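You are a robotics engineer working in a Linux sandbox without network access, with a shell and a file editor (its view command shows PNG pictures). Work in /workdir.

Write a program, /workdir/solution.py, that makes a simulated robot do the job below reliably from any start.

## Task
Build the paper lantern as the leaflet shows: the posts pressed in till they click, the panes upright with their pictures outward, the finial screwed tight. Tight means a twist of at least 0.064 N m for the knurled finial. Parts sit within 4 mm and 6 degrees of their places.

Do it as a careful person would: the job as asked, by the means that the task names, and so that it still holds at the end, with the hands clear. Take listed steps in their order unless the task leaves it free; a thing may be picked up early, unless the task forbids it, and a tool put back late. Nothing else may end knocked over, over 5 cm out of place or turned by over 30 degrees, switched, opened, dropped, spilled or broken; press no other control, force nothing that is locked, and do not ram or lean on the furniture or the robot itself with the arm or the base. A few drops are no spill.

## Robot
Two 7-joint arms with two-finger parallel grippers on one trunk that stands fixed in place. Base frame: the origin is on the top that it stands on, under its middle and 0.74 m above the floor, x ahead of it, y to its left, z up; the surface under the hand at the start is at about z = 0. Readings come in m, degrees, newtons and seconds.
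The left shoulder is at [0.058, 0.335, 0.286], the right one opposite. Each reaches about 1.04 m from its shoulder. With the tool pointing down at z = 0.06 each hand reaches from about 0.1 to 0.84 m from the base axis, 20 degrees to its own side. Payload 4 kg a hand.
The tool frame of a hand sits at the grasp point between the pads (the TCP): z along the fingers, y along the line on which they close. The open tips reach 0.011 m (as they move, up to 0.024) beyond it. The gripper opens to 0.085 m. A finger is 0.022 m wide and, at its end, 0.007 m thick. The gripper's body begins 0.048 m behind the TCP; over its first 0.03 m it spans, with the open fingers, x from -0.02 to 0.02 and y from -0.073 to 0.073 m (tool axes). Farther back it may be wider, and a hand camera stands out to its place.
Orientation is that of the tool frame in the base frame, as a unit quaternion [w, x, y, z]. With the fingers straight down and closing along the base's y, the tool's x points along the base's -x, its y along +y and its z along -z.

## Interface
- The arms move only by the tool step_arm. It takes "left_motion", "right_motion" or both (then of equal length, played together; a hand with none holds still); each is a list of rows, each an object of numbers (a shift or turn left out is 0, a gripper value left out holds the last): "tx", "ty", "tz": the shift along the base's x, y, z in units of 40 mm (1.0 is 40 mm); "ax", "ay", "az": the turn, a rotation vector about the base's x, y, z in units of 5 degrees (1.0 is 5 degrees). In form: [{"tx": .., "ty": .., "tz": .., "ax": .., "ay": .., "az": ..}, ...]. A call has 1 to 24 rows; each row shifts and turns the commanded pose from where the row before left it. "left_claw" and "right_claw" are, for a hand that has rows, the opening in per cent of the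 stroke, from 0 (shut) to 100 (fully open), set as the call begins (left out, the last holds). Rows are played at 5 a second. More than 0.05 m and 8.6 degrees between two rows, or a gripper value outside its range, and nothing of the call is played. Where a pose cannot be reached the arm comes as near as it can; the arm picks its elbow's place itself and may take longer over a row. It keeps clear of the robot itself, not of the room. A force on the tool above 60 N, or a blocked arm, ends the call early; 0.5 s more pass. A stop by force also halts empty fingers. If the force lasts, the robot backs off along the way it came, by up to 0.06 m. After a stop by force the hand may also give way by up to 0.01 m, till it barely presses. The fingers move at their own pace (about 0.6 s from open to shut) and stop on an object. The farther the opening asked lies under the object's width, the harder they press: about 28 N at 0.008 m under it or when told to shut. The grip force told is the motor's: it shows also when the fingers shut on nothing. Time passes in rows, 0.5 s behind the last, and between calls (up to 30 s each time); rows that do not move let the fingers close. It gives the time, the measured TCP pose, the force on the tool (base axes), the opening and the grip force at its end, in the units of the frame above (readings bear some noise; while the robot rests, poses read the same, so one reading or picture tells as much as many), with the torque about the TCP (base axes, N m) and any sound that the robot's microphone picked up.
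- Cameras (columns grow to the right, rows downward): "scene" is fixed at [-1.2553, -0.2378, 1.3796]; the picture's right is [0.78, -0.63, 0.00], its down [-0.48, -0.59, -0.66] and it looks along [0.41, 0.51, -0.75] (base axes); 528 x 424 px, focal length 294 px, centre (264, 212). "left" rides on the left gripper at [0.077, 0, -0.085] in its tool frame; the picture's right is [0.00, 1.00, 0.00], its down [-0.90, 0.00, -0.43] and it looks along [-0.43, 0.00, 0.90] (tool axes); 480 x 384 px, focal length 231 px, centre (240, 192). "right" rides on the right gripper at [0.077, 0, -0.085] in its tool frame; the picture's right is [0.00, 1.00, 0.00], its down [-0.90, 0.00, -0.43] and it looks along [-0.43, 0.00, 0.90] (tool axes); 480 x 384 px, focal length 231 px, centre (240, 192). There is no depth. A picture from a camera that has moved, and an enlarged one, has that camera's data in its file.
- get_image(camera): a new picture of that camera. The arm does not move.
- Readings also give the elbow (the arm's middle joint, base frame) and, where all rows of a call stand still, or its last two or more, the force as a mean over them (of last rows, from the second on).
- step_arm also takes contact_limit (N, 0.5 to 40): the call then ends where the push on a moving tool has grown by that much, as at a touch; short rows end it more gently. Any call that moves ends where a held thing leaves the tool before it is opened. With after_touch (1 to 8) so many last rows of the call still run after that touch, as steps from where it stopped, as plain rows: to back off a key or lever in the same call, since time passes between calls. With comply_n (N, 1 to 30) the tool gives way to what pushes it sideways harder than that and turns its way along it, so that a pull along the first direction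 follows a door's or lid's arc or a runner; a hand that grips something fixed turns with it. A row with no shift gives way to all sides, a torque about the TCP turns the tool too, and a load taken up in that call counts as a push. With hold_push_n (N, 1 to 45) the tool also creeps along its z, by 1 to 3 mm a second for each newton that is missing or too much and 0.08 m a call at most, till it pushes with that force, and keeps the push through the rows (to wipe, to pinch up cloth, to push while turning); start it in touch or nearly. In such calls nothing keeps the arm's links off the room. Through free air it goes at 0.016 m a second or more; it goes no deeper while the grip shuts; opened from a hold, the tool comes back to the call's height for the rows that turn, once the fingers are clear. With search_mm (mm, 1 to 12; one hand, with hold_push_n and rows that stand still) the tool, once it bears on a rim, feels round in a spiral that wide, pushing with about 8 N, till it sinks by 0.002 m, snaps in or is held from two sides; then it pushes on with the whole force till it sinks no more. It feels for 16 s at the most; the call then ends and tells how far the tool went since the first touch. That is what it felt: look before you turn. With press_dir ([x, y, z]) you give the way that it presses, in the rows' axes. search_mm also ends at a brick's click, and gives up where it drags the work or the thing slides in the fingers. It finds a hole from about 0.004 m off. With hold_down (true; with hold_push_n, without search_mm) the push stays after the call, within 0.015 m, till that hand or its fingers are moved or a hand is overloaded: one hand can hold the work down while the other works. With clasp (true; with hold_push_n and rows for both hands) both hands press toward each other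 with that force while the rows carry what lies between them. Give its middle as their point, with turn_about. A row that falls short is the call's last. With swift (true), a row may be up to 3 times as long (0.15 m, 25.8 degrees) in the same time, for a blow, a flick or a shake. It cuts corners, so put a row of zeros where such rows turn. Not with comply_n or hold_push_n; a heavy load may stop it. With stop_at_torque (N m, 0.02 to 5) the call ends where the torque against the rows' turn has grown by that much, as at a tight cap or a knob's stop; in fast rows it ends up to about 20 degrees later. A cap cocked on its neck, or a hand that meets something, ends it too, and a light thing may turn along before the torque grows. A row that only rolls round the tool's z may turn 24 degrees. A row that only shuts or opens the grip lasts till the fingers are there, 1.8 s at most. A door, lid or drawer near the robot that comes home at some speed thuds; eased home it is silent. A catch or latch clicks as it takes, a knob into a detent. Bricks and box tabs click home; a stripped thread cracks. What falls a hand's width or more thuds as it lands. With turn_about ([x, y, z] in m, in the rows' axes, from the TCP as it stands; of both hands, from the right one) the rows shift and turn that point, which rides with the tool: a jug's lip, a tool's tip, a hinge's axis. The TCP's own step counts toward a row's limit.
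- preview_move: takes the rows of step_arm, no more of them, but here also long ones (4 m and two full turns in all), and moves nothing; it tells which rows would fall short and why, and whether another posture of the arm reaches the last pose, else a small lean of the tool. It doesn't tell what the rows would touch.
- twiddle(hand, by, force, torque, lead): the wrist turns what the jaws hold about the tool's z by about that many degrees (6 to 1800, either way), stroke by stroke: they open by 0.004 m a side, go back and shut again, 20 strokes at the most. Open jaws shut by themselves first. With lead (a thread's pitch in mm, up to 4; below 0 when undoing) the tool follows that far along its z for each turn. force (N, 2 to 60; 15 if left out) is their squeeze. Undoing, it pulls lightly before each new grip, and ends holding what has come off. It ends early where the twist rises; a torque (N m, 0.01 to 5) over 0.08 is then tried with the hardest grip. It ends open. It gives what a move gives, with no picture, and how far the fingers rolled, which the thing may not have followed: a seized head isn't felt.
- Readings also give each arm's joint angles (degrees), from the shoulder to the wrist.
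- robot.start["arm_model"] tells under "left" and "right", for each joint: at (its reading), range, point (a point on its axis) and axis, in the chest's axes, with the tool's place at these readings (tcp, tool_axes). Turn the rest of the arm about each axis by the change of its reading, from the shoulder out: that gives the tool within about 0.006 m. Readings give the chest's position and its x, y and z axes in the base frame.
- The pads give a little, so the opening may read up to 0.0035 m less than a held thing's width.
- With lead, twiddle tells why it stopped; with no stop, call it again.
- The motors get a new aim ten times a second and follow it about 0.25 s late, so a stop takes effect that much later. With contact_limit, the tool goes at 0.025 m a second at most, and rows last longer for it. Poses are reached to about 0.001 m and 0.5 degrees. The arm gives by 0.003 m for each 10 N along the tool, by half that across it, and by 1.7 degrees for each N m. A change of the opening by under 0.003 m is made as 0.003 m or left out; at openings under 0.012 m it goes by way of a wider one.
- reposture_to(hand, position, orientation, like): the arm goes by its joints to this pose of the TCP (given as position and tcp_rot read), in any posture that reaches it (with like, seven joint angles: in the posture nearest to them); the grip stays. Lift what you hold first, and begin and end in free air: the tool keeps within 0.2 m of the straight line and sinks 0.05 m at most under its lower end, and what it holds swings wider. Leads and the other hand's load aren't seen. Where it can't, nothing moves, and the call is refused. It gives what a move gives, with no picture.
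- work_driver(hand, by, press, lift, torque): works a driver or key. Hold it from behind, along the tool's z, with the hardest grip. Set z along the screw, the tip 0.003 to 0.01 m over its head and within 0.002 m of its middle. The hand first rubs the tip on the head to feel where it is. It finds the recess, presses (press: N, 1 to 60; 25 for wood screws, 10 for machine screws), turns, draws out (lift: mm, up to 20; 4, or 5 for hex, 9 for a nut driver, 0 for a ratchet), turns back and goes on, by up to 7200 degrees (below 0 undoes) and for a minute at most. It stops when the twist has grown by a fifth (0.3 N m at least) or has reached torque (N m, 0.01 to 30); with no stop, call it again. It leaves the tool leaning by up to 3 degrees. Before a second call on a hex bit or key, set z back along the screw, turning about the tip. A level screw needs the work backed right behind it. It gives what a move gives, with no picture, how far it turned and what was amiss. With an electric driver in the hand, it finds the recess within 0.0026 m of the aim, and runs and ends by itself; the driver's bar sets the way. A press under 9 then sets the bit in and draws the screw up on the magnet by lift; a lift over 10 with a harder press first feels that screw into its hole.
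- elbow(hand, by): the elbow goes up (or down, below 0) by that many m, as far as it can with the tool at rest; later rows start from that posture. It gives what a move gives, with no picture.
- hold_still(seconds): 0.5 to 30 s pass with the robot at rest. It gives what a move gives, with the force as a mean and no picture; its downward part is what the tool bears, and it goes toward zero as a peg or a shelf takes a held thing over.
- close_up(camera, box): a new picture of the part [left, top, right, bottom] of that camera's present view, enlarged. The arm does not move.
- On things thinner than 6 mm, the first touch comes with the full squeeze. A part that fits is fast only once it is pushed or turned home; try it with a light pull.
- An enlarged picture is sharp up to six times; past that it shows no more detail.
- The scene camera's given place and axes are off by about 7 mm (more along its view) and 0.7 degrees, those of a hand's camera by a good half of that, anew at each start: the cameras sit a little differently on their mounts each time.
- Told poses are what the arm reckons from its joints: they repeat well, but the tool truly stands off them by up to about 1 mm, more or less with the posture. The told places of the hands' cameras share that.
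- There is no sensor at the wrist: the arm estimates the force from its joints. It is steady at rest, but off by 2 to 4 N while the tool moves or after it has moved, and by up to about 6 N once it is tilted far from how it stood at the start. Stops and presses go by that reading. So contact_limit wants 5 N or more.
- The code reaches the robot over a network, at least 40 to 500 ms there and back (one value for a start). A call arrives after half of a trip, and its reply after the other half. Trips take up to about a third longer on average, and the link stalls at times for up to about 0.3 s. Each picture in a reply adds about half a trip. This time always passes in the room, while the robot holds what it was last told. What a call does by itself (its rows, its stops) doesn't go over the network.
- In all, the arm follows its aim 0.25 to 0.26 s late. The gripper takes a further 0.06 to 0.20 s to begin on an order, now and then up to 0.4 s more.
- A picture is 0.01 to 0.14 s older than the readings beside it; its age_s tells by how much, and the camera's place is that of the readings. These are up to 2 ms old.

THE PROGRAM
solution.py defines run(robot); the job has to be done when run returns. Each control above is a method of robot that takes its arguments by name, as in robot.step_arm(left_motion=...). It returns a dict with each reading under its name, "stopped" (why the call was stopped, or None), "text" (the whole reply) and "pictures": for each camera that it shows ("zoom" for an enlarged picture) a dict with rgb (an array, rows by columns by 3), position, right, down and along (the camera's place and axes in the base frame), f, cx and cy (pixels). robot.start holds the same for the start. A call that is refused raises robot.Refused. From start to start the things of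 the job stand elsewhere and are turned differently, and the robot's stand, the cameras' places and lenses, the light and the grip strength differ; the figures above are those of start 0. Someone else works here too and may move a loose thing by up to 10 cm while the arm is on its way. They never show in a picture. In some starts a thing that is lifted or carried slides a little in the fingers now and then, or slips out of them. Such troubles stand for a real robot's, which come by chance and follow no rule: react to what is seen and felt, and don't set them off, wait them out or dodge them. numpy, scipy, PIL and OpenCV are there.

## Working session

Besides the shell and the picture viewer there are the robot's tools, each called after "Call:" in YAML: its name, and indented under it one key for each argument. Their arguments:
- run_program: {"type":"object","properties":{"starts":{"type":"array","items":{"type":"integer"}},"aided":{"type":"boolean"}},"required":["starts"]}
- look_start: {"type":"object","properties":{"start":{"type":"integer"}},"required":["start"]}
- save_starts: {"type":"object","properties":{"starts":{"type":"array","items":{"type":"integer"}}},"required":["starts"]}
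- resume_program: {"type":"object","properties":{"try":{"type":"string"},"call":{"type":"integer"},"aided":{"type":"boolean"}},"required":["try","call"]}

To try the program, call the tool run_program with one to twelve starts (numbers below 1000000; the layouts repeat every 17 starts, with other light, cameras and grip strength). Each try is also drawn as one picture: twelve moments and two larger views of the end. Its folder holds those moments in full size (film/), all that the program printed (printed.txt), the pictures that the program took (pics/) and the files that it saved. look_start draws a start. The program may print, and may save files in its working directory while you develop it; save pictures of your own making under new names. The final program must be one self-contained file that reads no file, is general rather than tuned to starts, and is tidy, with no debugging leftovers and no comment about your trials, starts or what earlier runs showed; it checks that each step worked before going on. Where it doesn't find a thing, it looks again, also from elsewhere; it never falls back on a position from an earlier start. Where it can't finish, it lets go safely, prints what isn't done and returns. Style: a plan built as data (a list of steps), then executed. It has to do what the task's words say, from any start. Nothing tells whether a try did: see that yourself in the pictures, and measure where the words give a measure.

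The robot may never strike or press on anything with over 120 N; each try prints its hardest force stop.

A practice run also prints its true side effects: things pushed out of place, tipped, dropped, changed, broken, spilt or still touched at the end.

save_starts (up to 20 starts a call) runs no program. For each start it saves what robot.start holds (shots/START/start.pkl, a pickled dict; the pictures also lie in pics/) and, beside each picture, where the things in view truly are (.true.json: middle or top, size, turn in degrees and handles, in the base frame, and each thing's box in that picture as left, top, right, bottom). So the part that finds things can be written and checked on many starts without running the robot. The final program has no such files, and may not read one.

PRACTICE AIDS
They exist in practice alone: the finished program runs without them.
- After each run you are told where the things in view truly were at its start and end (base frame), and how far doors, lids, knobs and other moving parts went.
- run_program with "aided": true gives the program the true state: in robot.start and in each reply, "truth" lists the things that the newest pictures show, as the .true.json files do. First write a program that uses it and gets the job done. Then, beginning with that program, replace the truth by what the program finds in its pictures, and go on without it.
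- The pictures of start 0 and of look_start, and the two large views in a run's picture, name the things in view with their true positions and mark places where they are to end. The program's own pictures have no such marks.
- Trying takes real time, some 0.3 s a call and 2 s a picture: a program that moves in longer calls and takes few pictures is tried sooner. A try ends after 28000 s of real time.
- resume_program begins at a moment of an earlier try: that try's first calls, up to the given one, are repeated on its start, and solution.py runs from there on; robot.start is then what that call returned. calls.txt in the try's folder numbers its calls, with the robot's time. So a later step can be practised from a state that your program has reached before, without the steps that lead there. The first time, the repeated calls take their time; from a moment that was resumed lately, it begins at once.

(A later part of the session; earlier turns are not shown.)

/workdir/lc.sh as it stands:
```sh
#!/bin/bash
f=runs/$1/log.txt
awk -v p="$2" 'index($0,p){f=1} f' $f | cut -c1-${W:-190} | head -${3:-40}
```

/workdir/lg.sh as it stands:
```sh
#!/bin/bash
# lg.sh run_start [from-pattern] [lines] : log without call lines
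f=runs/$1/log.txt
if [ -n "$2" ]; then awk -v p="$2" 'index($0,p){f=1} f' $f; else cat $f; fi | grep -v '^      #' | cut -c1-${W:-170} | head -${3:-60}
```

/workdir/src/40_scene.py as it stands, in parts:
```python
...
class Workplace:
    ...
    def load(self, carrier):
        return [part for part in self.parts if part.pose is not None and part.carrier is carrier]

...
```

Call:
run_program:
  starts: [119,120,121,123,127,130,132,134]
  aided: true

```text
start 119: the program ran to its end; ended at 594 s after 601 calls; force stops 0; side effects: none; picture: runs/016_start119/film.png
truly, at the start (base frame, m): battery tea light middle [0.337, 0.007, 0.019], turned 74.0 degrees; star pane middle [0.427, 0.345, 0.058], turned -157.0 degrees; tree pane middle [0.291, 0.368, 0.058], turned -157.0 degrees; moon pane middle [0.398, 0.413, 0.058], turned -157.0 degrees; house pane middle [0.323, 0.294, 0.058], turned -157.0 degrees; lantern roof middle [0.211, -0.069, 0.029], turned -117.0 degrees; grooved post middle [0.075, 0.158, 0.069], turned -120.0 degrees; grooved post middle [0.127, 0.128, 0.069], turned -120.0 degrees; grooved post middle [0.045, 0.106, 0.069], turned -120.0 degrees; grooved post middle [0.097, 0.076, 0.069], turned -120.0 degrees; knurled finial middle [0.209, -0.229, 0.012], turned 171.0 degrees; leaflet middle [0.483, -0.088, 0.133], turned -135.0 degrees; lantern base middle [0.283, 0.141, 0.013], turned -135.0 degrees; pane rack middle [0.359, 0.356, 0.011], turned -157.0 degrees; post rack middle [0.086, 0.117, 0.011], turned -120.0 degrees; folded pink t-shirt middle [0.689, 0.209, 0.031], turned 46.0 degrees
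truly, at the end (base frame, m): battery tea light middle [0.337, 0.007, 0.019], turned 74.0 degrees; star pane middle [0.427, 0.345, 0.058], turned -157.0 degrees; tree pane middle [0.291, 0.368, 0.058], turned -157.0 degrees; moon pane middle [0.398, 0.413, 0.058], turned -157.0 degrees; house pane middle [0.323, 0.294, 0.058], turned -157.0 degrees; lantern roof middle [0.211, -0.069, 0.029], turned -117.0 degrees; grooved post middle [0.075, 0.158, 0.069], turned -120.0 degrees; grooved post middle [0.127, 0.128, 0.069], turned -120.0 degrees; grooved post middle [0.045, 0.106, 0.069], turned -120.0 degrees; grooved post middle [0.097, 0.076, 0.069], turned -120.0 degrees; knurled finial middle [0.462, 0.581, 0.012], turned 90.0 degrees; pane rack middle [0.359, 0.356, 0.011], turned -157.0 degrees; folded pink t-shirt middle [0.689, 0.209, 0.031], turned 46.0 degrees; folded pink t-shirt middle [0.695, 0.215, 0.01], turned 44.0 degrees
standing the finial up: the finial does not stay standing
standing the finial up: the finial does not stay standing
standing the finial up: the finial does not stay standing
Not done: standing the finial up; pressing in post 1; pressing in post 2; pressing in post 3; pressing in post 4; setting in the tea light; finding the panes; sliding in the house pane; sliding in the moon pane; sliding in the tree pane; sliding in the star pane; putting on the roof; putting on the finial; screwing the finial tight; standing clear

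start 120: the program ran to its end; ended at 405 s after 249 calls; force stops 0; side effects: none; picture: runs/016_start120/film.png
truly, at the start (base frame, m): star pane middle [0.268, 0.406, 0.058], turned -90.0 degrees; tree pane middle [0.194, 0.29, 0.058], turned -90.0 degrees; moon pane middle [0.194, 0.406, 0.058], turned -90.0 degrees; house pane middle [0.274, 0.29, 0.058], turned -90.0 degrees; lantern roof middle [0.378, -0.084, 0.029], turned -174.0 degrees; grooved post middle [0.211, -0.047, 0.069], turned -126.0 degrees; grooved post middle [0.176, -0.096, 0.069], turned -126.0 degrees; grooved post middle [0.224, -0.131, 0.069], turned -126.0 degrees; knurled finial middle [0.437, 0.181, 0.012], turned 46.0 degrees; folded pink t-shirt middle [0.539, 0.435, 0.031], turned 91.0 degrees; folded pink t-shirt middle [0.54, 0.443, 0.01], turned 89.0 degrees; leaflet middle [0.604, 0.08, 0.133], turned -90.0 degrees; pane rack middle [0.231, 0.348, 0.011], turned -90.0 degrees; post rack middle [0.218, -0.089, 0.011], turned -126.0 degrees; lantern base middle [0.3, 0.1, 0.013], turned -90.0 degrees; pink t-shirt middle [0.529, 0.783, 0.03], its own corners (two of the hem, then the upper outer ends) [[0.564, 0.772, 0.002], [0.554, 0.714, 0.002], [0.573, 0.751, 0.023], [0.494, 0.783, 0.002]], the middle of its top edge [0.496, 0.72, 0.002], 21% lying open
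truly, at the end (base frame, m): battery tea light middle [0.242, -0.278, 0.019], turned 176.0 degrees; star pane middle [0.268, 0.406, 0.058], turned -90.0 degrees; tree pane middle [0.194, 0.29, 0.058], turned -90.0 degrees; moon pane middle [0.194, 0.406, 0.058], turned -90.0 degrees; house pane middle [0.274, 0.29, 0.058], turned -90.0 degrees; lantern roof middle [0.388, -0.111, 0.029], turned 177.0 degrees; grooved post middle [0.211, -0.047, 0.069], turned -126.0 degrees; grooved post middle [0.259, -0.082, 0.069], turned -126.0 degrees; grooved post middle [0.43, -0.009, 0.081], turned -81.0 degrees; grooved post middle [0.414, 0.079, 0.074], turned -81.0 degrees; knurled finial middle [0.45, -0.389, 0.016], turned 137.0 degrees; lantern base middle [0.377, 0.023, 0.018], turned -80.0 degrees; leaflet middle [0.604, 0.08, 0.133], turned -90.0 degrees; post rack middle [0.217, -0.089, 0.011], turned -126.0 degrees; pane rack middle [0.231, 0.348, 0.011], turned -90.0 degrees; leaflet middle [0.296, -0.785, 0.133], turned 90.0 degrees
standing the finial up: no hand can take the finial where it is
pressing in post 2: the left hand did not arrive: out of reach
pressing in post 2: the base is nowhere to be seen
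pressing in post 2: the post has left the fingers
Not done: pressing in post 2; pressing in post 3; pressing in post 4; setting in the tea light; finding the panes; sliding in the house pane; sliding in the moon pane; sliding in the tree pane; sliding in the star pane; putting on the roof; putting on the finial; screwing the finial tight; standing clear

start 121: the program ran to its end; ended at 942 s after 628 calls; force stops 0; side effects: none; picture: runs/016_start121/film.png
truly, at the start (base frame, m): battery tea light middle [0.421, -0.313, 0.019], turned 31.0 degrees; star pane middle [0.301, 0.34, 0.058], turned -75.0 degrees; tree pane middle [0.26, 0.208, 0.058], turned -75.0 degrees; moon pane middle [0.23, 0.32, 0.058], turned -75.0 degrees; house pane middle [0.337, 0.229, 0.058], turned -75.0 degrees; lantern roof middle [0.405, -0.2, 0.029], turned -90.0 degrees; grooved post middle [0.196, -0.26, 0.069], turned -67.0 degrees; grooved post middle [0.251, -0.236, 0.069], turned -67.0 degrees; grooved post middle [0.22, -0.315, 0.069], turned -67.0 degrees; grooved post middle [0.275, -0.291, 0.069], turned -67.0 degrees; knurled finial middle [0.43, 0.017, 0.012], turned 55.0 degrees; leaflet middle [0.604, -0.02, 0.133], turned -90.0 degrees; lantern base middle [0.3, 0.0, 0.013], turned -90.0 degrees; folded pink t-shirt middle [0.539, 0.335, 0.031], turned 91.0 degrees; pane rack middle [0.281, 0.274, 0.011], turned -75.0 degrees; folded pink t-shirt middle [0.54, 0.344, 0.01], turned 89.0 degrees
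truly, at the end (base frame, m): battery tea light middle [0.3, 0.0, 0.039], turned 31.0 degrees; star pane middle [0.255, -0.001, 0.078], turned -90.0 degrees; tree pane middle [0.3, -0.044, 0.078], turned 0.0 degrees; moon pane middle [0.299, 0.046, 0.078], turned -180.0 degrees; house pane middle [0.344, 0.0, 0.078], turned 90.0 degrees; lantern roof middle [0.3, 0.0, 0.153], turned -90.0 degrees; grooved post middle [0.255, 0.045, 0.073], turned -91.0 degrees; grooved post middle [0.255, -0.045, 0.073], turned -89.0 degrees; grooved post middle [0.345, -0.045, 0.073], turned -90.0 degrees; grooved post middle [0.345, 0.045, 0.073], turned -90.0 degrees; knurled finial middle [0.022, -0.17, 0.016], turned -11.0 degrees; post rack middle [0.237, -0.263, 0.011], turned -46.0 degrees; lantern base middle [0.3, 0.0, 0.013], turned -90.0 degrees
pressing in post 3: the post has left the fingers
putting on the finial: the finial does not stay in sight
putting on the finial: the finial does not stay in sight
putting on the finial: the finial does not stay in sight
Not done: putting on the finial; screwing the finial tight; standing clear

start 123: the program ran to its end; ended at 407 s after 277 calls; force stops 0; side effects: lantern post is still touched; picture: runs/016_start123/film.png
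truly, at the start (base frame, m): battery tea light middle [0.424, -0.031, 0.019], turned 100.0 degrees; star pane middle [0.246, 0.296, 0.058], turned -85.0 degrees; tree pane middle [0.182, 0.174, 0.058], turned -85.0 degrees; moon pane middle [0.172, 0.289, 0.058], turned -85.0 degrees; house pane middle [0.262, 0.181, 0.058], turned -85.0 degrees; lantern roof middle [0.414, -0.256, 0.029], turned -87.0 degrees; grooved post middle [0.239, -0.281, 0.069], turned -83.0 degrees; grooved post middle [0.299, -0.274, 0.069], turned -83.0 degrees; grooved post middle [0.246, -0.34, 0.069], turned -83.0 degrees; grooved post middle [0.306, -0.333, 0.069], turned -83.0 degrees; leaflet middle [0.604, -0.02, 0.133], turned -90.0 degrees; lantern base middle [0.3, 0.0, 0.013], turned -90.0 degrees; post rack middle [0.272, -0.307, 0.011], turned -83.0 degrees; folded pink t-shirt middle [0.539, 0.335, 0.031], turned 91.0 degrees; folded pink t-shirt middle [0.54, 0.344, 0.01], turned 89.0 degrees; pane rack middle [0.214, 0.235, 0.011], turned -85.0 degrees
truly, at the end (base frame, m): battery tea light middle [0.424, -0.031, 0.019], turned 100.0 degrees; star pane middle [0.246, 0.296, 0.058], turned -85.0 degrees; tree pane middle [0.182, 0.174, 0.058], turned -85.0 degrees; moon pane middle [0.172, 0.289, 0.058], turned -85.0 degrees; house pane middle [0.262, 0.181, 0.058], turned -85.0 degrees; lantern roof middle [0.414, -0.256, 0.029], turned -87.0 degrees; grooved post middle [0.303, -0.623, 0.355], turned 89.0 degrees; grooved post middle [0.215, -0.54, 0.316], turned 89.0 degrees; grooved post middle [0.246, -0.341, 0.069], turned -83.0 degrees; grooved post middle [0.213, -0.623, 0.349], turned 89.0 degrees; knurled finial middle [0.38, 0.191, 0.016], turned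 -71.0 degrees; lantern base middle [0.263, -0.604, 0.28], turned 89.0 degrees; post rack middle [0.272, -0.307, 0.011], turned -83.0 degrees; teal pen cap middle [0.501, -0.674, 0.036], turned 90.0 degrees; leaflet middle [0.297, -0.885, 0.133], turned 90.0 degrees
pressing in post 3: the right hand did not arrive: out of reach
pressing in post 3: the base is nowhere to be seen
pressing in post 3: there is no free way for the right hand
Not done: pressing in post 3; pressing in post 4; setting in the tea light; finding the panes; sliding in the house pane; sliding in the moon pane; sliding in the tree pane; sliding in the star pane; putting on the roof; putting on the finial; screwing the finial tight; standing clear

start 127: the program ran to its end; ended at 876 s after 456 calls; force stops 0; side effects: none; picture: runs/016_start127/film.png
truly, at the start (base frame, m): battery tea light middle [0.323, -0.302, 0.019], turned -164.0 degrees; star pane middle [0.355, 0.394, 0.058], turned -108.0 degrees; tree pane middle [0.249, 0.306, 0.058], turned -108.0 degrees; moon pane middle [0.284, 0.417, 0.058], turned -108.0 degrees; house pane middle [0.325, 0.282, 0.058], turned -108.0 degrees; lantern roof middle [0.422, -0.115, 0.029], turned -88.0 degrees; grooved post middle [0.249, -0.11, 0.069], turned -83.0 degrees; grooved post middle [0.309, -0.103, 0.069], turned -83.0 degrees; grooved post middle [0.256, -0.17, 0.069], turned -83.0 degrees; grooved post middle [0.315, -0.163, 0.069], turned -83.0 degrees; knurled finial middle [0.32, -0.016, 0.012], turned 34.0 degrees; post rack middle [0.282, -0.137, 0.011], turned -83.0 degrees; leaflet middle [0.604, 0.08, 0.133], turned -90.0 degrees; lantern base middle [0.3, 0.1, 0.013], turned -90.0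 degrees; pane rack middle [0.302, 0.35, 0.011], turned -108.0 degrees; folded pink t-shirt middle [0.539, 0.435, 0.031], turned 91.0 degrees
truly, at the end (base frame, m): battery tea light middle [0.3, 0.101, 0.039], turned -166.0 degrees; star pane middle [0.255, 0.1, 0.078], turned -90.0 degrees; tree pane middle [0.299, 0.055, 0.078], turned 0.0 degrees; moon pane middle [0.299, 0.145, 0.078], turned 180.0 degrees; house pane middle [0.344, 0.1, 0.078], turned 90.0 degrees; lantern roof middle [0.299, 0.101, 0.153], turned -90.0 degrees; grooved post middle [0.255, 0.145, 0.073], turned -89.0 degrees; grooved post middle [0.345, 0.055, 0.073], turned -90.0 degrees; grooved post middle [0.255, 0.055, 0.073], turned -90.0 degrees; grooved post middle [0.345, 0.145, 0.073], turned -90.0 degrees; knurled finial middle [0.299, 0.101, 0.188], turned -9.0 degrees; leaflet middle [0.296, -0.785, 0.133], turned 90.0 degrees; teal pen cap middle [0.501, -0.574, 0.036], turned 90.0 degrees
The lantern is built.

start 130: the program ran to its end; ended at 337 s after 209 calls; force stops 0; side effects: lantern post is still touched; picture: runs/016_start130/film.png
truly, at the start (base frame, m): star pane middle [0.27, 0.354, 0.058], turned -67.0 degrees; tree pane middle [0.247, 0.219, 0.058], turned -67.0 degrees; moon pane middle [0.202, 0.326, 0.058], turned -67.0 degrees; house pane middle [0.321, 0.25, 0.058], turned -67.0 degrees; lantern roof middle [0.411, -0.245, 0.029], turned -162.0 degrees; grooved post middle [0.162, -0.122, 0.069], turned -78.0 degrees; grooved post middle [0.221, -0.11, 0.069], turned -78.0 degrees; grooved post middle [0.234, -0.168, 0.069], turned -78.0 degrees; knurled finial middle [0.436, 0.02, 0.012], turned -177.0 degrees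; folded pink t-shirt middle [0.539, 0.335, 0.031], turned 91.0 degrees; folded pink t-shirt middle [0.54, 0.344, 0.01], turned 89.0 degrees; leaflet middle [0.604, -0.02, 0.133], turned -90.0 degrees; lantern base middle [0.3, 0.0, 0.013], turned -90.0 degrees; post rack middle [0.198, -0.145, 0.011], turned -78.0 degrees; pink t-shirt middle [0.528, 0.684, 0.03], its own corners (two of the hem, then the upper outer ends) [[0.563, 0.672, 0.002], [0.554, 0.614, 0.002], [0.573, 0.651, 0.023], [0.494, 0.683, 0.002]], the middle of its top edge [0.496, 0.62, 0.002], 21% lying open; pane rack middle [0.259, 0.287, 0.011], turned -67.0 degrees
truly, at the end (base frame, m): battery tea light middle [0.195, 0.117, 0.019], turned -164.0 degrees; star pane middle [0.27, 0.355, 0.058], turned -67.0 degrees; tree pane middle [0.247, 0.219, 0.058], turned -67.0 degrees; moon pane middle [0.202, 0.326, 0.058], turned -67.0 degrees; house pane middle [0.305, 0.273, 0.07], turned -71.0 degrees; lantern roof middle [0.411, -0.245, 0.029], turned -162.0 degrees; grooved post middle [0.162, -0.122, 0.069], turned -78.0 degrees; grooved post middle [0.221, -0.11, 0.069], turned -78.0 degrees; grooved post middle [0.175, -0.181, 0.069], turned -78.0 degrees; grooved post middle [0.295, 0.596, 0.354], turned 93.0 degrees; knurled finial middle [0.27, 0.641, 0.016], turned -30.0 degrees; lantern base middle [0.33, 0.616, 0.276], turned 93.0 degrees; pane rack middle [0.259, 0.287, 0.011], turned -67.0 degrees; post rack middle [0.198, -0.145, 0.011], turned -78.0 degrees
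pressing in post 1: the left hand did not arrive: out of reach
pressing in post 1: the base is nowhere to be seen
pressing in post 1: the base is nowhere to be seen
Not done: pressing in post 1; pressing in post 2; pressing in post 3; pressing in post 4; setting in the tea light; finding the panes; sliding in the house pane; sliding in the moon pane; sliding in the tree pane; sliding in the star pane; putting on the roof; putting on the finial; screwing the finial tight; standing clear

start 132: the program ran to its end; ended at 685 s after 400 calls; force stops 0; side effects: none; picture: runs/016_start132/film.png
truly, at the start (base frame, m): battery tea light middle [0.37, 0.046, 0.019], turned -123.0 degrees; star pane middle [0.259, 0.411, 0.058], turned -107.0 degrees; tree pane middle [0.154, 0.321, 0.058], turned -107.0 degrees; moon pane middle [0.187, 0.432, 0.058], turned -107.0 degrees; house pane middle [0.231, 0.298, 0.058], turned -107.0 degrees; lantern roof middle [0.334, -0.174, 0.029], turned -88.0 degrees; grooved post middle [0.157, -0.019, 0.069], turned -118.0 degrees; grooved post middle [0.21, -0.047, 0.069], turned -118.0 degrees; grooved post middle [0.129, -0.072, 0.069], turned -118.0 degrees; grooved post middle [0.182, -0.1, 0.069], turned -118.0 degrees; knurled finial middle [0.379, 0.119, 0.012], turned -10.0 degrees; leaflet middle [0.554, 0.08, 0.133], turned -90.0 degrees; folded pink t-shirt middle [0.489, 0.435, 0.031], turned 91.0 degrees; lantern base middle [0.25, 0.1, 0.013], turned -90.0 degrees; folded pink t-shirt middle [0.49, 0.443, 0.01], turned 89.0 degrees; post rack middle [0.169, -0.06, 0.011], turned -118.0 degrees
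truly, at the end (base frame, m): battery tea light middle [0.37, 0.046, 0.019], turned -123.0 degrees; star pane middle [0.259, 0.411, 0.058], turned -107.0 degrees; tree pane middle [0.154, 0.321, 0.058], turned -107.0 degrees; moon pane middle [0.187, 0.432, 0.058], turned -107.0 degrees; house pane middle [0.231, 0.298, 0.058], turned -107.0 degrees; lantern roof middle [0.334, -0.174, 0.029], turned -88.0 degrees; grooved post middle [0.157, -0.019, 0.069], turned -118.0 degrees; grooved post middle [0.21, -0.047, 0.069], turned -118.0 degrees; grooved post middle [0.129, -0.072, 0.069], turned -118.0 degrees; grooved post middle [0.182, -0.1, 0.069], turned -118.0 degrees; knurled finial middle [-0.041, 0.141, 0.012], turned -59.0 degrees; post rack middle [0.169, -0.06, 0.011], turned -118.0 degrees; lantern base middle [0.25, 0.1, 0.013], turned -90.0 degrees; pane rack middle [0.206, 0.366, 0.011], turned -107.0 degrees
standing the finial up: the finial does not stay standing
standing the finial up: the finial does not stay standing
standing the finial up: the finial does not stay standing
Not done: standing the finial up; pressing in post 1; pressing in post 2; pressing in post 3; pressing in post 4; setting in the tea light; finding the panes; sliding in the house pane; sliding in the moon pane; sliding in the tree pane; sliding in the star pane; putting on the roof; putting on the finial; screwing the finial tight; standing clear

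start 134: the program ran to its end; ended at 316 s after 189 calls; force stops 0; side effects: none; picture: runs/016_start134/film.png
truly, at the start (base frame, m): battery tea light middle [0.39, -0.076, 0.019], turned 7.0 degrees; house pane middle [0.187, -0.068, 0.058], turned -122.0 degrees; lantern roof middle [0.43, -0.446, 0.029], turned -89.0 degrees; grooved post middle [0.258, -0.369, 0.069], turned -110.0 degrees; grooved post middle [0.314, -0.39, 0.069], turned -110.0 degrees; grooved post middle [0.237, -0.425, 0.069], turned -110.0 degrees; grooved post middle [0.293, -0.446, 0.069], turned -110.0 degrees; knurled finial middle [0.283, -0.597, 0.012], turned -95.0 degrees; leaflet middle [0.604, -0.22, 0.133], turned -90.0 degrees; folded pink t-shirt middle [0.539, 0.135, 0.031], turned 91.0 degrees; folded pink t-shirt middle [0.54, 0.143, 0.01], turned 89.0 degrees; post rack middle [0.275, -0.408, 0.011], turned -110.0 degrees; lantern base middle [0.3, -0.2, 0.013], turned -90.0 degrees
truly, at the end (base frame, m): battery tea light middle [0.39, -0.076, 0.019], turned 7.0 degrees; star pane middle [0.244, 0.033, 0.058], turned -122.0 degrees; tree pane middle [0.119, -0.025, 0.058], turned -122.0 degrees; moon pane middle [0.181, 0.073, 0.058], turned -122.0 degrees; house pane middle [0.187, -0.068, 0.058], turned -122.0 degrees; lantern roof middle [0.43, -0.446, 0.029], turned -89.0 degrees; grooved post middle [0.258, -0.369, 0.069], turned -110.0 degrees; grooved post middle [0.314, -0.391, 0.069], turned -110.0 degrees; grooved post middle [0.237, -0.425, 0.069], turned -110.0 degrees; grooved post middle [0.293, -0.446, 0.069], turned -110.0 degrees; post rack middle [0.275, -0.408, 0.011], turned -110.0 degrees; lantern base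 middle [0.3, -0.2, 0.013], turned -90.0 degrees; leaflet middle [0.604, -0.22, 0.133], turned -90.0 degrees
standing the finial up: the fingers missed the finial
pressing in post 1: the post has left the fingers
pressing in post 1: the fingers missed the post
pressing in post 1: the fingers missed the post
Not done: pressing in post 1; pressing in post 2; pressing in post 3; pressing in post 4; setting in the tea light; finding the panes; sliding in the house pane; sliding in the moon pane; sliding in the tree pane; sliding in the star pane; putting on the roof; putting on the finial; screwing the finial tight; standing clear
```

```bash
cd /workdir; for s in 130 123 120; do echo == $s; W=235 ./lc.sh 016_start$s 'STEP pressing' 400 | grep -B7 -A2 -m1 'did not arrive'; done; echo; W=520 ./lc.sh 016_start127 'STEP screwing' 40 | grep -v 'step '
```

```text
== 130
      #99 t188.2 step l n8 {'hold_push_n': 20} P[345.2, 43.6, 139.3] F[0.0, 2.9, 19.8] w18.1 J3,44,-67,108,46,61,0 
      #100 t190.9 step l n4 {'left_claw': 37.6} P[345.3, 43.8, 139.6] F[0.0, 1.0, 0.6] w32.1 J3,44,-67,108,46,61,0 
      #101 t192.6 step l n5  P[344.3, 44.8, 181.4] F[0.8, 1.2, 0.2] w32.1 J1,40,-70,104,41,66,4 
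      #102 t193.7 step l n2 {'left_claw': 0.0} P[344.9, 44.9, 171.8] F[0.7, 1.5, 2.9] w0.0 J1,41,-70,105,42,66,4 
      #103 t195.8 step l n6 {'contact_limit': 6.0} P[345.3, 44.9, 157.1] F[0.6, 0.7, 3.1] w0.0 J2,42,-68,106,43,63,2 stopped in row 6 (left hand): the force on the tool changed by as much as was asked; the commanded pose now lies on th
      #104 t198.1 step l n8 {'hold_push_n': 30} P[345.6, 44.3, 155.8] F[-2.9, 5.5, 29.5] w0.0 J3,42,-67,106,44,63,2 heard: snap
      #105 t199.6 step l n4  P[344.2, 46.0, 184.0] F[-0.3, -1.1, 0.8] w0.0 J1,39,-70,104,40,66,6 
   TROUBLE t200 the left hand did not arrive: out of reach
      #106 t200.7 step l n2  P[344.4, 45.6, 184.9] F[-0.7, -1.1, 1.1] w0.0 J1,39,-70,104,40,67,6 
   grasp post left pick (344.9 44.8 138.3|y-89.9 t180.0) strain 0.00 place (344.9 44.8 138.3|y-89.9 t180.0) strain 0.00
== 123
      #186 t294.6 step r n8 {'hold_push_n': 20} P[261.9, 45.1, 138.6] F[3.2, -1.5, 18.2] w17.9 J61,33,12,98,-21,61,-37 
      #187 t296.7 step r n4 {'right_claw': 37.6} P[262.0, 44.9, 138.8] F[4.8, 0.4, 1.1] w32.0 J61,33,12,98,-21,61,-37 
      #188 t298.3 step r n5  P[260.6, 43.9, 180.1] F[3.6, -0.5, -0.7] w32.0 J62,29,13,95,-19,67,-40 
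      #189 t299.5 step r n3 {'right_claw': 0.0} P[255.1, 44.8, 171.4] F[3.1, 0.3, -0.3] w0.0 J74,24,16,104,-8,53,-54 
      #190 t301.5 step r n6 {'contact_limit': 6.0} P[255.1, 45.2, 157.2] F[1.1, 0.2, 2.0] w0.0 J74,26,16,105,-9,51,-53 stopped in row 6 (right hand): the force on the tool changed by as much as was asked; the commanded pose now lies on
      #191 t303.7 step r n8 {'hold_push_n': 30} P[255.7, 47.4, 156.1] F[-1.8, -4.7, 31.6] w0.0 J74,26,16,104,-9,51,-53 heard: snap
      #192 t305.1 step r n4  P[254.0, 41.9, 181.0] F[2.6, 2.4, -0.9] w0.0 J75,23,16,103,-7,55,-55 
   TROUBLE t305 the right hand did not arrive: out of reach
      #193 t306.1 step r n2  P[254.2, 42.7, 185.3] F[1.5, 1.5, 1.6] w0.0 J75,23,16,102,-7,56,-55 
   grasp post right pick (254.9 44.6 138.5|y90.4 t179.7) strain 0.00 place (254.9 44.6 138.5|y90.4 t179.7) strain 0.00
== 120
      #200 t331.5 step l n8 {'hold_push_n': 20} P[345.7, 54.3, 139.3] F[-3.1, 2.9, 18.9] w17.9 J27,26,-22,110,13,45,-57 
      #201 t333.5 step l n4 {'left_claw': 37.6} P[345.7, 54.3, 139.7] F[-1.8, 1.4, 2.0] w32.3 J27,26,-22,110,13,45,-57 
      #202 t335.1 step l n5  P[343.6, 55.8, 181.6] F[-1.9, -0.4, 2.7] w32.3 J26,22,-24,107,11,52,-54 
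      #203 t336.1 step l n2 {'left_claw': 0.0} P[344.6, 55.2, 171.1] F[-1.4, 0.2, 1.4] w0.0 J26,23,-23,107,11,52,-54 
      #204 t338.2 step l n6 {'contact_limit': 6.0} P[344.6, 55.3, 157.2] F[-1.2, -0.8, 1.7] w0.0 J27,24,-22,108,12,49,-56 stopped in row 6 (left hand): the force on the tool changed by as much as was asked; the commanded pose now lies 
      #205 t340.4 step l n8 {'hold_push_n': 30} P[345.3, 55.3, 156.0] F[-3.0, 3.7, 29.6] w0.0 J28,24,-22,109,12,49,-56 heard: snap
      #206 t341.8 step l n4  P[344.1, 55.6, 182.7] F[-0.5, 2.2, 3.1] w0.0 J26,22,-23,106,10,54,-53 
   TROUBLE t342 the left hand did not arrive: out of reach
      #207 t342.9 step l n2  P[344.0, 55.6, 185.4] F[0.0, 2.4, 2.1] w0.0 J26,22,-23,106,10,54,-53 
   grasp post left pick (344.6 55.3 138.3|y-0.3 t180.0) strain 0.00 place (344.6 55.3 138.3|y-0.3 t180.0) strain 0.00

STEP screwing the finial tight t687 call 442
   grasp finial left pick (299.8 100.2 203.2|y-59.2 t179.4) strain 0.00 place (299.8 100.2 203.2|y-59.2 t179.4) strain 0.00
   fit083 t692 finial 0.73 (299.8 100.9 177.0|y0.8 t0.6) | finia[0,0.4,-0.1,0,0,0] cpu0.0
   home_in [0.  0.6 0.3] -> [0.  0.6 0.3] ang 0.19
      #450 t744.3 twid l n0 {'hand': 'left', 'by': 720, 'lead': 1.0, 'force': 15, 'torque': 0.1} P[300.2, 100.4, 201.6] F[-0.1, -0.4, -0.7] w35.3 J-11,51,-98,114,51,81,136 fingers rolled: 720.0 | strokes: 5
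      #451 t801.3 twid l n0 {'hand': 'left', 'by': 720, 'lead': 1.0, 'force': 15, 'torque': 0.1} P[299.6, 100.8, 200.3] F[0.5, -1.2, -0.5] w35.3 J-13,40,-88,115,43,69,148 fingers rolled: 720.0 | strokes: 5
      #452 t865.3 twid l n0 {'hand': 'left', 'by': 720, 'lead': 1.0, 'force': 15, 'torque': 0.1} P[299.2, 101.2, 200.0] F[-0.2, -0.4, -1.7] w35.3 J-11,26,-73,116,30,58,96 fingers rolled: 684.0 | strokes: 6 | stopped: the twist at the wrist rose to the torque asked for
STEP standing clear t867 call 453
END t876
```

```bash
cd /workdir; python3 -c "
import cv2,numpy as np
ims=[cv2.imread('runs/016_start%d/terrain.png'%s) for s in (119,120,121,123,127,130,132,134)]
cv2.imwrite('my/a.png',np.vstack([np.hstack(ims[:4]),np.hstack(ims[4:])]))"
```

```text
(no output)
```

View /workdir/my/a.png

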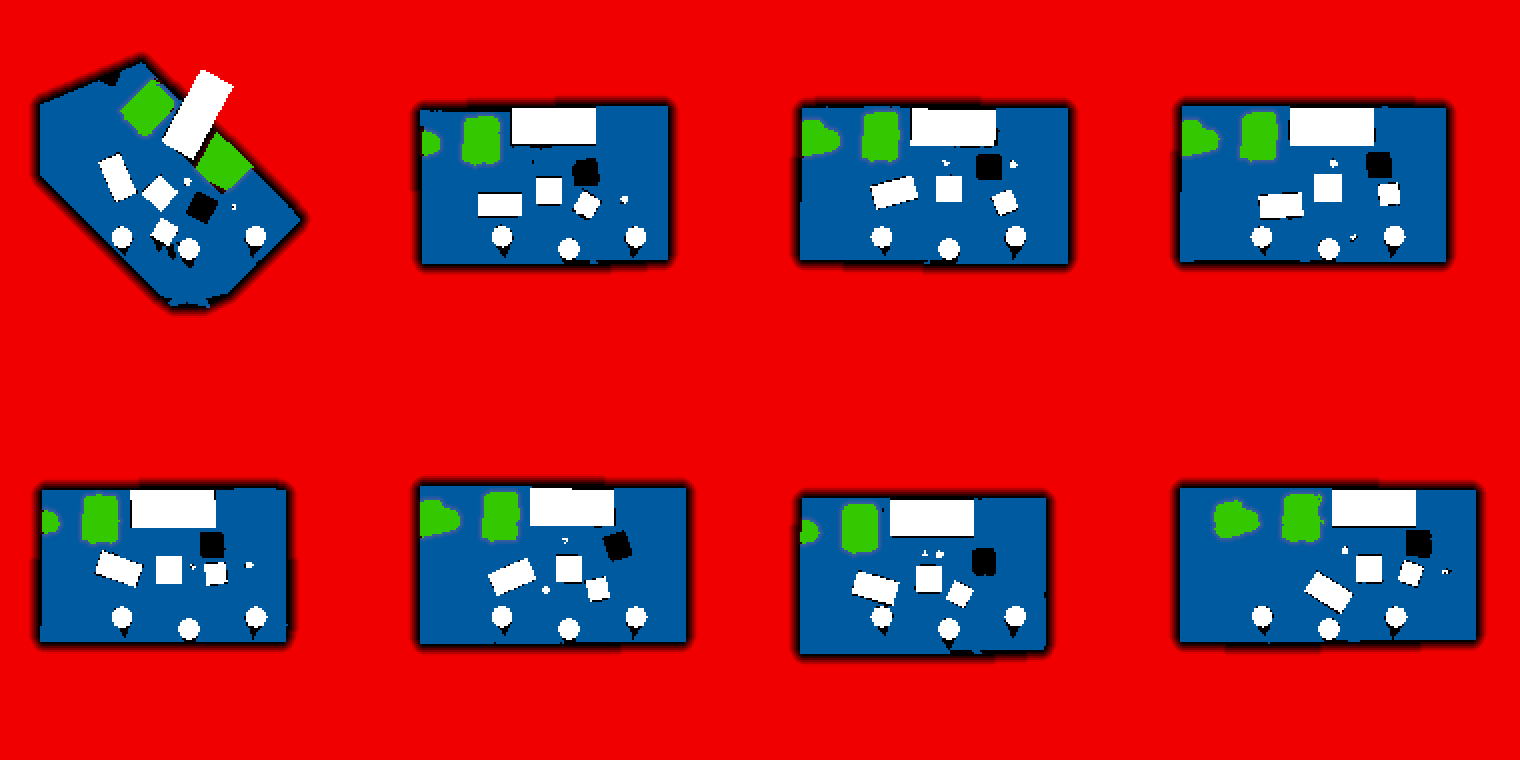

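```bash
cd /workdir; echo 134; W=150 ./lg.sh 016_start134 'STEP standing' 70 | grep -v 'home_in'; W=200 ./lc.sh 016_start134 'STEP pressing' 60 | grep -B6 -m1 'has left'
```

```text
134
STEP standing the finial up t92 call 53
   search finial (282.0 -590.0 0.0|y0.0 t0.0) 0.59
   fit022 t99 finial 0.34 (285.3 -590.8 0.4|y0.0 t0.0) | finia[3.3,-0.8,0.4,0,0,0] cpu0.1
   search finial (286.9 -580.3 11.8|y-100.4 t90.0) 0.88
   fit023 t99 finial 0.82 (284.7 -581.6 11.8|y-94.9 t90.0) | finia[-0.7,-1.5,0,0,0,5.5] cpu0.1
   TROUBLE t99 no hand can take the finial where it is
   grasp finial right pick (283.6 -594.3 29.3|y-94.9 t165.0) strain 0.00 place (308.4 162.9 29.3|y-60.0 t165.0) strain 0.00
   fit024 t104 finial 0.95 (284.6 -581.6 11.7|y-95.0 t90.0) | finia[-0.1,0,-0.1,0,0,-0.1] cpu0.0
   search finial (308.0 164.0 0.0|y0.0 t0.0) 0.70
   fit025 t139 finial 0.42 (307.6 167.8 0.0|y0.0 t0.0) | finia[-0.4,3.8,0,0,0,0] cpu0.1
   search finial (303.3 173.4 11.8|y-57.1 t90.0) 0.84
   fit026 t139 finial 0.89 (304.7 174.4 11.8|y-59.7 t90.0) | finia[0.8,0.5,0,0,0,-2.6] cpu0.1
   grasp finial right pick (318.4 150.8 26.1|y120.3 t135.0) strain 0.56 place (134.3 -630.0 27.3|y-0.0 t135.0) strain 0.00
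   grasp finial right pick (318.4 150.8 26.1|y120.3 t135.0) strain 0.56 place (317.1 147.7 27.3|y-60.0 t135.0) strain 0.00
   fit027 t156 finial 0.87 (304.0 175.2 11.8|y-60.2 t90.0) | finia[-0.8,0.7,0,0,0,-0.5] cpu0.0
   TROUBLE t168 the fingers missed the finial
   search finial (301.9 189.3 0.0|y0.0 t0.0) -0.00
   search finial (330.2 119.6 11.8|y121.2 t90.0) 0.00
   search finial (333.9 103.3 0.0|y0.0 t0.0) 0.72
   search finial (339.1 114.4 11.8|y-109.0 t90.0) 0.79
   search finial (329.9 101.3 0.0|y0.0 t0.0) 0.61
   fit028 t200 finial 0.42 (334.2 106.3 -0.1|y0.0 t0.0) | finia[4.3,5.1,-0.1,0,0,0] cpu0.1
   search finial (337.1 112.4 11.8|y-109.0 t90.0) 0.81
   fit029 t200 finial 0.84 (336.4 112.9 12.0|y-106.8 t90.0) | finia[-0.1,0.3,0.2,0,0,2.2] cpu0.1
   TROUBLE t200 no hand can take the finial where it is
   grasp finial right pick (334.1 105.2 30.1|y73.2 t180.0) strain 0.00 place (354.0 16.9 29.9|y60.0 t180.0) strain 0.03
   fit030 t214 finial 0.85 (336.3 113.1 12.1|y-106.9 t90.0) | finia[-0.2,0.2,0.1,0,0,-0.1] cpu0.0
   search finial (352.0 12.0 0.0|y0.0 t0.0) 0.71
   fit031 t244 finial 0.46 (353.4 13.2 0.1|y0.0 t0.0) | finia[1.4,1.2,0.1,0,0,0] cpu0.1
   search finial (357.4 22.2 11.8|y-117.7 t90.0) 0.86
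   fit032 t244 finial 0.87 (358.2 21.5 12.0|y-119.7 t90.0) | finia[0.3,-0.4,0.2,0,0,-2.0] cpu0.1
   grasp finial left pick (344.7 -2.2 26.2|y60.3 t135.0) strain 0.68 place (317.1 172.3 27.3|y60.0 t135.0) strain 0.00
   fit033 t251 finial 0.89 (358.4 20.9 12.0|y-120.2 t90.0) | finia[0.1,-0.6,0,0,0,-0.5] cpu0.0
   search finial (310.0 158.0 0.0|y0.0 t0.0) 0.80
   fit034 t276 finial 0.83 (311.0 158.7 0.1|y0.0 t0.0) | finia[1.0,0.7,0.1,0,0,0] cpu0.1
   search finial (319.3 167.3 11.8|y-135.0 t90.0) 0.74
   fit035 t276 finial 0.33 (317.7 167.8 11.6|y-127.7 t90.0) | finia[-0.1,-0.9,-0.2,0,0,7.3] cpu0.1
STEP pressing in post 1 t276 call 163
   grasp post right pick (314.2 -390.7 134.7|y-21.5 t180.0) strain 0.25 place (345.4 -155.6 138.0|y-0.1 t180.0) strain 0.00
   fit036 t285 post 0.86 (314.5 -390.7 10.8|y69.3 t0.5) | post[0.1,0.2,0.1,-0.4,-0.1,0.8] cpu0.0
   TROUBLE t293 the post has left the fingers
   grasp post right pick (313.4 -390.9 165.4|y-20.9 t179.3) strain 0.04 place (345.4 -155.6 138.0|y-0.1 t180.0) strain 0.00
   fit037 t296 post 0.50 (314.9 -389.8 41.4|y60.7 t0.7) | post[0,1.0,0,0,0,-8.5] cpu0.0
   TROUBLE t305 the fingers missed the post
   grasp post right pick (313.4 -389.8 165.4|y-29.4 t179.3) strain 0.05 place (345.4 -155.6 138.0|y-0.1 t180.0) strain 0.00
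   fit038 t307 post 0.64 (319.8 -394.5 41.4|y68.8 t0.7) | post[4.9,-4.9,-0.1,0,0,8.1] cpu0.0
   TROUBLE t316 the fingers missed the post
END t316
   fit036 t285 post 0.86 (314.5 -390.7 10.8|y69.3 t0.5) | post[0.1,0.2,0.1,-0.4,-0.1,0.8] cpu0.0
      #169 t286.7 step r n3  P[313.5, -391.1, 180.0] F[-0.9, 1.2, -1.4] w41.2 J-26,4,-13,129,1,46,-8 
      #170 t289.4 step r n10 {'contact_limit': 8.0} P[313.6, -390.9, 135.4] F[0.1, 0.6, 0.0] w41.2 J-25,11,-12,134,4,35,-11 
   home_in [-0.1  0.4 -0.6] -> [-0.1  0.4 -0.6] ang 0.32
      #171 t291.2 step r n4 {'right_claw': 0.0} P[313.5, -390.8, 135.2] F[0.0, 0.7, 0.2] w17.9 J-25,11,-12,134,4,35,-11 
      #172 t292.7 step r n4  P[313.4, -390.9, 165.4] F[-1.6, -0.1, -1.6] w0.0 J-26,6,-13,131,2,42,-9 stopped in row 4 (right hand): the held thing left the tool; the commanded pose is now the measured
   TROUBLE t293 the post has left the fingers
```

```bash
cd /workdir; for s in 119 132; do echo $s; W=150 ./lg.sh 016_start$s 'STEP standing' 200 | grep -v 'home_in\|search\|fit' | head -16; done;  W=180 ./lc.sh 016_start119 'STEP standing' 200 | grep 'preview' | head -30 | tail -8
```

```text
119
STEP standing the finial up t87 call 50
   grasp finial left pick (199.9 -227.9 29.3|y170.9 t150.0) strain 0.00 place (468.7 564.9 23.1|y120.0 t120.0) strain 0.70
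   grasp finial left pick (199.9 -227.9 29.3|y170.9 t150.0) strain 0.00 place (405.1 611.3 23.1|y150.0 t120.0) strain 0.71
   grasp finial left pick (199.9 -227.9 29.3|y170.9 t150.0) strain 0.00 place (398.7 604.9 23.1|y120.0 t120.0) strain 0.85
   grasp finial left pick (199.9 -227.9 29.3|y170.9 t150.0) strain 0.00 place (475.1 571.3 23.1|y150.0 t120.0) strain 0.63
   TROUBLE t105 no hand can take the finial where it is
   grasp finial left pick (214.8 -230.3 30.0|y-9.1 t180.0) strain 0.00 place (468.0 580.0 29.9|y-0.0 t180.0) strain 0.00
   grasp finial left pick (453.4 582.7 29.6|y-179.9 t150.0) strain 0.53 place (468.7 564.9 23.1|y120.0 t120.0) strain 0.70
   grasp finial left pick (453.4 582.7 29.6|y-179.9 t150.0) strain 0.53 place (405.1 611.3 23.1|y150.0 t120.0) strain 0.71
   grasp finial left pick (453.4 582.7 29.6|y-179.9 t150.0) strain 0.53 place (398.7 604.9 23.1|y120.0 t120.0) strain 0.85
   grasp finial left pick (453.4 582.7 29.6|y-179.9 t150.0) strain 0.53 place (475.1 571.3 23.1|y150.0 t120.0) strain 0.63
   TROUBLE t147 no hand can take the finial where it is
   grasp finial left pick (468.5 582.8 30.3|y0.1 t180.0) strain 0.00 place (468.0 580.0 29.9|y-0.0 t180.0) strain 0.00
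   grasp finial left pick (452.6 578.8 29.5|y179.6 t150.0) strain 0.52 place (468.7 564.9 23.1|y120.0 t120.0) strain 0.70
   grasp finial left pick (452.6 578.8 29.5|y179.6 t150.0) strain 0.52 place (405.1 611.3 23.1|y150.0 t120.0) strain 0.71
   grasp finial left pick (452.6 578.8 29.5|y179.6 t150.0) strain 0.52 place (398.7 604.9 23.1|y120.0 t120.0) strain 0.85
132
STEP standing the finial up t94 call 53
   TROUBLE t101 no hand can take the finial where it is
   grasp finial right pick (370.8 120.6 30.0|y-9.5 t180.0) strain 0.00 place (32.0 150.0 29.9|y-0.0 t180.0) strain 0.00
   grasp finial right pick (395.3 203.4 30.1|y68.6 t180.0) strain 0.00 place (-46.9 136.0 29.9|y30.0 t180.0) strain 0.00
   grasp finial right pick (-35.3 153.1 26.1|y29.7 t135.0) strain 0.00 place (-25.7 140.0 27.3|y180.0 t135.0) strain 0.60
   grasp finial right pick (-35.3 153.1 26.1|y29.7 t135.0) strain 0.00 place (54.3 150.0 27.3|y180.0 t135.0) strain 0.57
   grasp finial right pick (-39.0 151.0 29.3|y29.7 t150.0) strain 0.00 place (-22.5 140.0 23.1|y180.0 t120.0) strain 0.76
   grasp finial right pick (-35.3 153.1 26.1|y-150.3 t135.0) strain 0.56 place (-25.7 140.0 27.3|y-0.0 t135.0) strain 0.00
   grasp finial right pick (-35.3 153.1 26.1|y29.7 t135.0) strain 0.00 place (-27.7 147.1 27.3|y-150.0 t135.0) strain 0.57
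   grasp finial right pick (-35.3 153.1 26.1|y29.7 t135.0) strain 0.00 place (52.3 157.1 27.3|y-150.0 t135.0) strain 0.61
   grasp finial right pick (-35.3 153.1 26.1|y29.7 t135.0) strain 0.00 place (52.3 142.9 27.3|y150.0 t135.0) strain 0.80
   grasp finial right pick (-35.3 153.1 26.1|y-150.3 t135.0) strain 0.56 place (-27.7 147.1 27.3|y30.0 t135.0) strain 0.00
   grasp finial right pick (-39.0 151.0 29.3|y29.7 t150.0) strain 0.00 place (57.5 150.0 23.1|y180.0 t120.0) strain 0.68
   grasp finial right pick (-35.3 153.1 26.1|y-150.3 t135.0) strain 0.56 place (52.3 157.1 27.3|y30.0 t135.0) strain 0.00
   TROUBLE t170 no hand can take the finial where it is
   grasp finial right pick (-52.1 143.6 30.0|y29.7 t180.0) strain 0.00 place (-46.9 136.0 29.9|y30.0 t180.0) strain 0.00
      #101 preview: left : row 2, 3, 4, 5, 6, 7, 8 (row 2: joint 1 at its end; short by 0.056 m and 18.0 degrees; another posture 
      #102 preview: left : row 2, 3, 4, 5, 6, 7, 8 (row 2: joint 1 at its end; short by 0.057 m and 19.0 degrees; another posture 
      #103 preview: left : row 1, 2, 3, 4, 5, 6 (row 1: joint 1 at its end; short by 0.004 m and 7.0 degrees; another posture of t
      #104 preview: left : row 2, 3, 4, 5, 6, 7, 8 (row 2: joint 1 at its end; short by 0.004 m and 6.0 degrees; another posture o
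      #105 preview: left : row 1, 2, 3, 4, 5, 6 (row 1: joint 1 at its end; short by 0.021 m and 14.0 degrees; another posture of 
      #106 preview: left : row 2, 3, 4, 5, 6, 7, 8 (row 2: joint 1 at its end; short by 0.019 m and 14.0 degrees; another posture 
      #107 preview: left : row 2, 3, 4, 5, 6, 7, 8 (row 2: joint 1 at its end; short by 0.056 m and 18.0 degrees; another posture 
      #108 preview: left : row 2, 3, 4, 5, 6, 7, 8 (row 2: joint 1 at its end; short by 0.057 m and 19.0 degrees; another posture 
```

```bash
cd /workdir; python3 - <<'E'
import pickle,numpy as np
d=pickle.load(open('shots/2/start.pkl','rb'))
for h in('left','right'):
    m=d['arm_model'][h]; print(h,{k:np.round(v,3).tolist() for k,v in m.items()})
E
./lc.sh 016_start119 'STEP standing' 130 | grep 'step l' | awk '{print $1,$2,$5}' > /dev/null; ./lc.sh 016_start119 'STEP calibrating the left' 260 | grep 'step l' | sed -E 's/.*(#[0-9]+).*(P\[[^]]*\]).*(J[-0-9,]+).*/\1 \2 \3/' | head -24; W=330 ./lc.sh 016_start119 'STEP standing' 60 | grep preview | head -5;  ./lc.sh 016_start134 'fit027' 12
```

```text
#19 P[283.7, 169.8, 145.6] J5,14,-36,129,12,40,-129
#22 P[344.2, 120.8, 236.0] J-10,20,-60,107,20,64,-38
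#25 P[266.3, 121.5, 145.5] J-10,38,-81,126,46,58,22
#28 P[231.2, 162.0, 199.6] J-17,52,-113,128,48,82,84
#31 P[279.2, 471.6, 351.2] J-114,31,-118,104,27,90,-6
#32 P[301.6, 613.6, 420.1] J-100,18,-73,77,19,97,-60
#79 P[214.9, -230.9, 99.8] J-93,-50,-151,72,-24,63,-46
#81 P[216.9, -229.0, 75.3] J-94,-52,-151,74,-26,60,-46
#82 P[216.9, -229.7, 30.9] J-94,-56,-153,75,-27,55,-45
#83 P[217.0, -229.6, 30.6] J-94,-56,-153,75,-27,55,-45
#84 P[216.4, -229.3, 61.4] J-94,-53,-152,74,-26,59,-45
#86 P[468.9, 581.4, 69.3] J-175,-62,-107,97,-62,72,83
#87 P[468.8, 580.5, 68.8] J-175,-62,-107,96,-62,72,83
#88 P[469.5, 580.8, 31.1] J-175,-67,-106,98,-68,72,86
#89 P[469.4, 580.8, 31.0] J-175,-67,-106,98,-68,72,86
#90 P[468.8, 580.5, 78.4] J-174,-63,-103,96,-64,76,84
#92 P[464.6, 582.7, 113.7] J-174,-58,-101,100,-64,76,88
#95 P[456.2, 584.5, 113.3] J-169,-70,-86,98,-69,86,-12
#116 P[468.6, 583.2, 100.6] J-174,-61,-102,95,-61,77,83
#118 P[468.6, 582.9, 75.1] J-175,-63,-104,96,-64,75,84
#119 P[468.6, 582.3, 30.1] J-175,-68,-106,98,-69,72,86
#120 P[468.7, 582.2, 30.3] J-175,-68,-106,98,-69,72,86
#121 P[468.5, 582.3, 60.3] J-175,-65,-104,97,-66,75,85
#123 P[468.0, 580.3, 69.7] J-174,-64,-103,96,-65,76,85
      #60 preview: left : row 8, 9, 10, 15, 16, 17 (row 8: the arm would meet the other arm; short by 0.169 m and 0.0 degrees; an
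      #61 preview: left : row 8, 9, 10, 15, 16, 17 (row 8: the arm would meet the other arm; short by 0.169 m and 0.0 degrees; an
      #62 preview: left : row 8, 9, 10, 15, 16, 17 (row 8: the arm would meet the other arm; short by 0.169 m and 0.0 degrees; an
      #63 preview: left : row 8, 9, 10, 15, 16, 17 (row 8: the arm would meet the other arm; short by 0.169 m and 0.0 degrees; an
      #64 preview: left : row 8, 9, 10, 15, 16, 17 (row 8: the arm would meet the other arm; short by 0.169 m and 0.0 degrees; an
   fit027 t156 finial 0.87 (304.0 175.2 11.8|y-60.2 t90.0) | finia[-0.8,0.7,0,0,0,-0.5] cpu0.0
      #94 t157.4 step r n3  P[332.8, 123.5, 58.4] F[-0.6, 2.5, -2.1] w45.6 J34,50,-1,103,-69,49,143 
      #95 t160.0 step r n10 {'contact_limit': 8.0} P[316.7, 151.5, 26.3] F[-2.0, 2.6, -2.2] w45.6 J37,54,-2,102,-74,45,146 
      #96 t161.0 step r n2  P[318.0, 150.9, 26.5] F[-1.5, 3.1, -2.2] w45.6 J37,54,-2,102,-74,45,146 
      #97 t162.1 step r n2  P[317.5, 152.3, 26.2] F[-2.2, 2.2, -2.8] w45.6 J37,54,-2,102,-74,45,146 
   home_in [ 0.8  0.  -0.2] -> [-0.  -0.8 -0.1] ang 0.19
      #98 t163.9 step r n4 {'right_claw': 0.0} P[317.6, 152.3, 26.1] F[-2.2, 2.3, -2.8] w0.0 J37,54,-2,102,-74,45,146 
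      #99 t165.9 step r n4 {'right_claw': 54.1} P[317.6, 152.2, 26.0] F[-2.2, 2.3, -2.8] w46.8 J37,54,-2,102,-74,45,146 
      #100 t167.6 step r n5  P[342.0, 109.2, 76.1] F[-2.7, 1.5, -2.2] w46.8 J33,48,0,104,-66,51,142 
   TROUBLE t168 the fingers missed the finial
      #101 t170.0 step r n9  P[341.6, 109.2, 184.5] F[-2.3, 0.7, -2.2] w46.8 J35,35,3,101,-58,59,126 
      #103 t175.8 step r n24  P[308.4, -515.4, 373.4] F[0.0, 2.0, 0.2] w46.8 J-32,-8,3,103,2,75,-14 Traceback (most recent call last):
  File "<stdin>", line 4, in <module>
    return _wrapfunc(a, 'round', decimals=decimals, out=out)
    return _wrapit(obj, method, *args, **kwds)
    result = getattr(arr, method)(*args, **kwds)
numpy._core._exceptions._UFuncOutputCastingError: Cannot cast ufunc 'multiply' output from dtype('float64') to dtype('bool') with casting rule 'same_kind'
```

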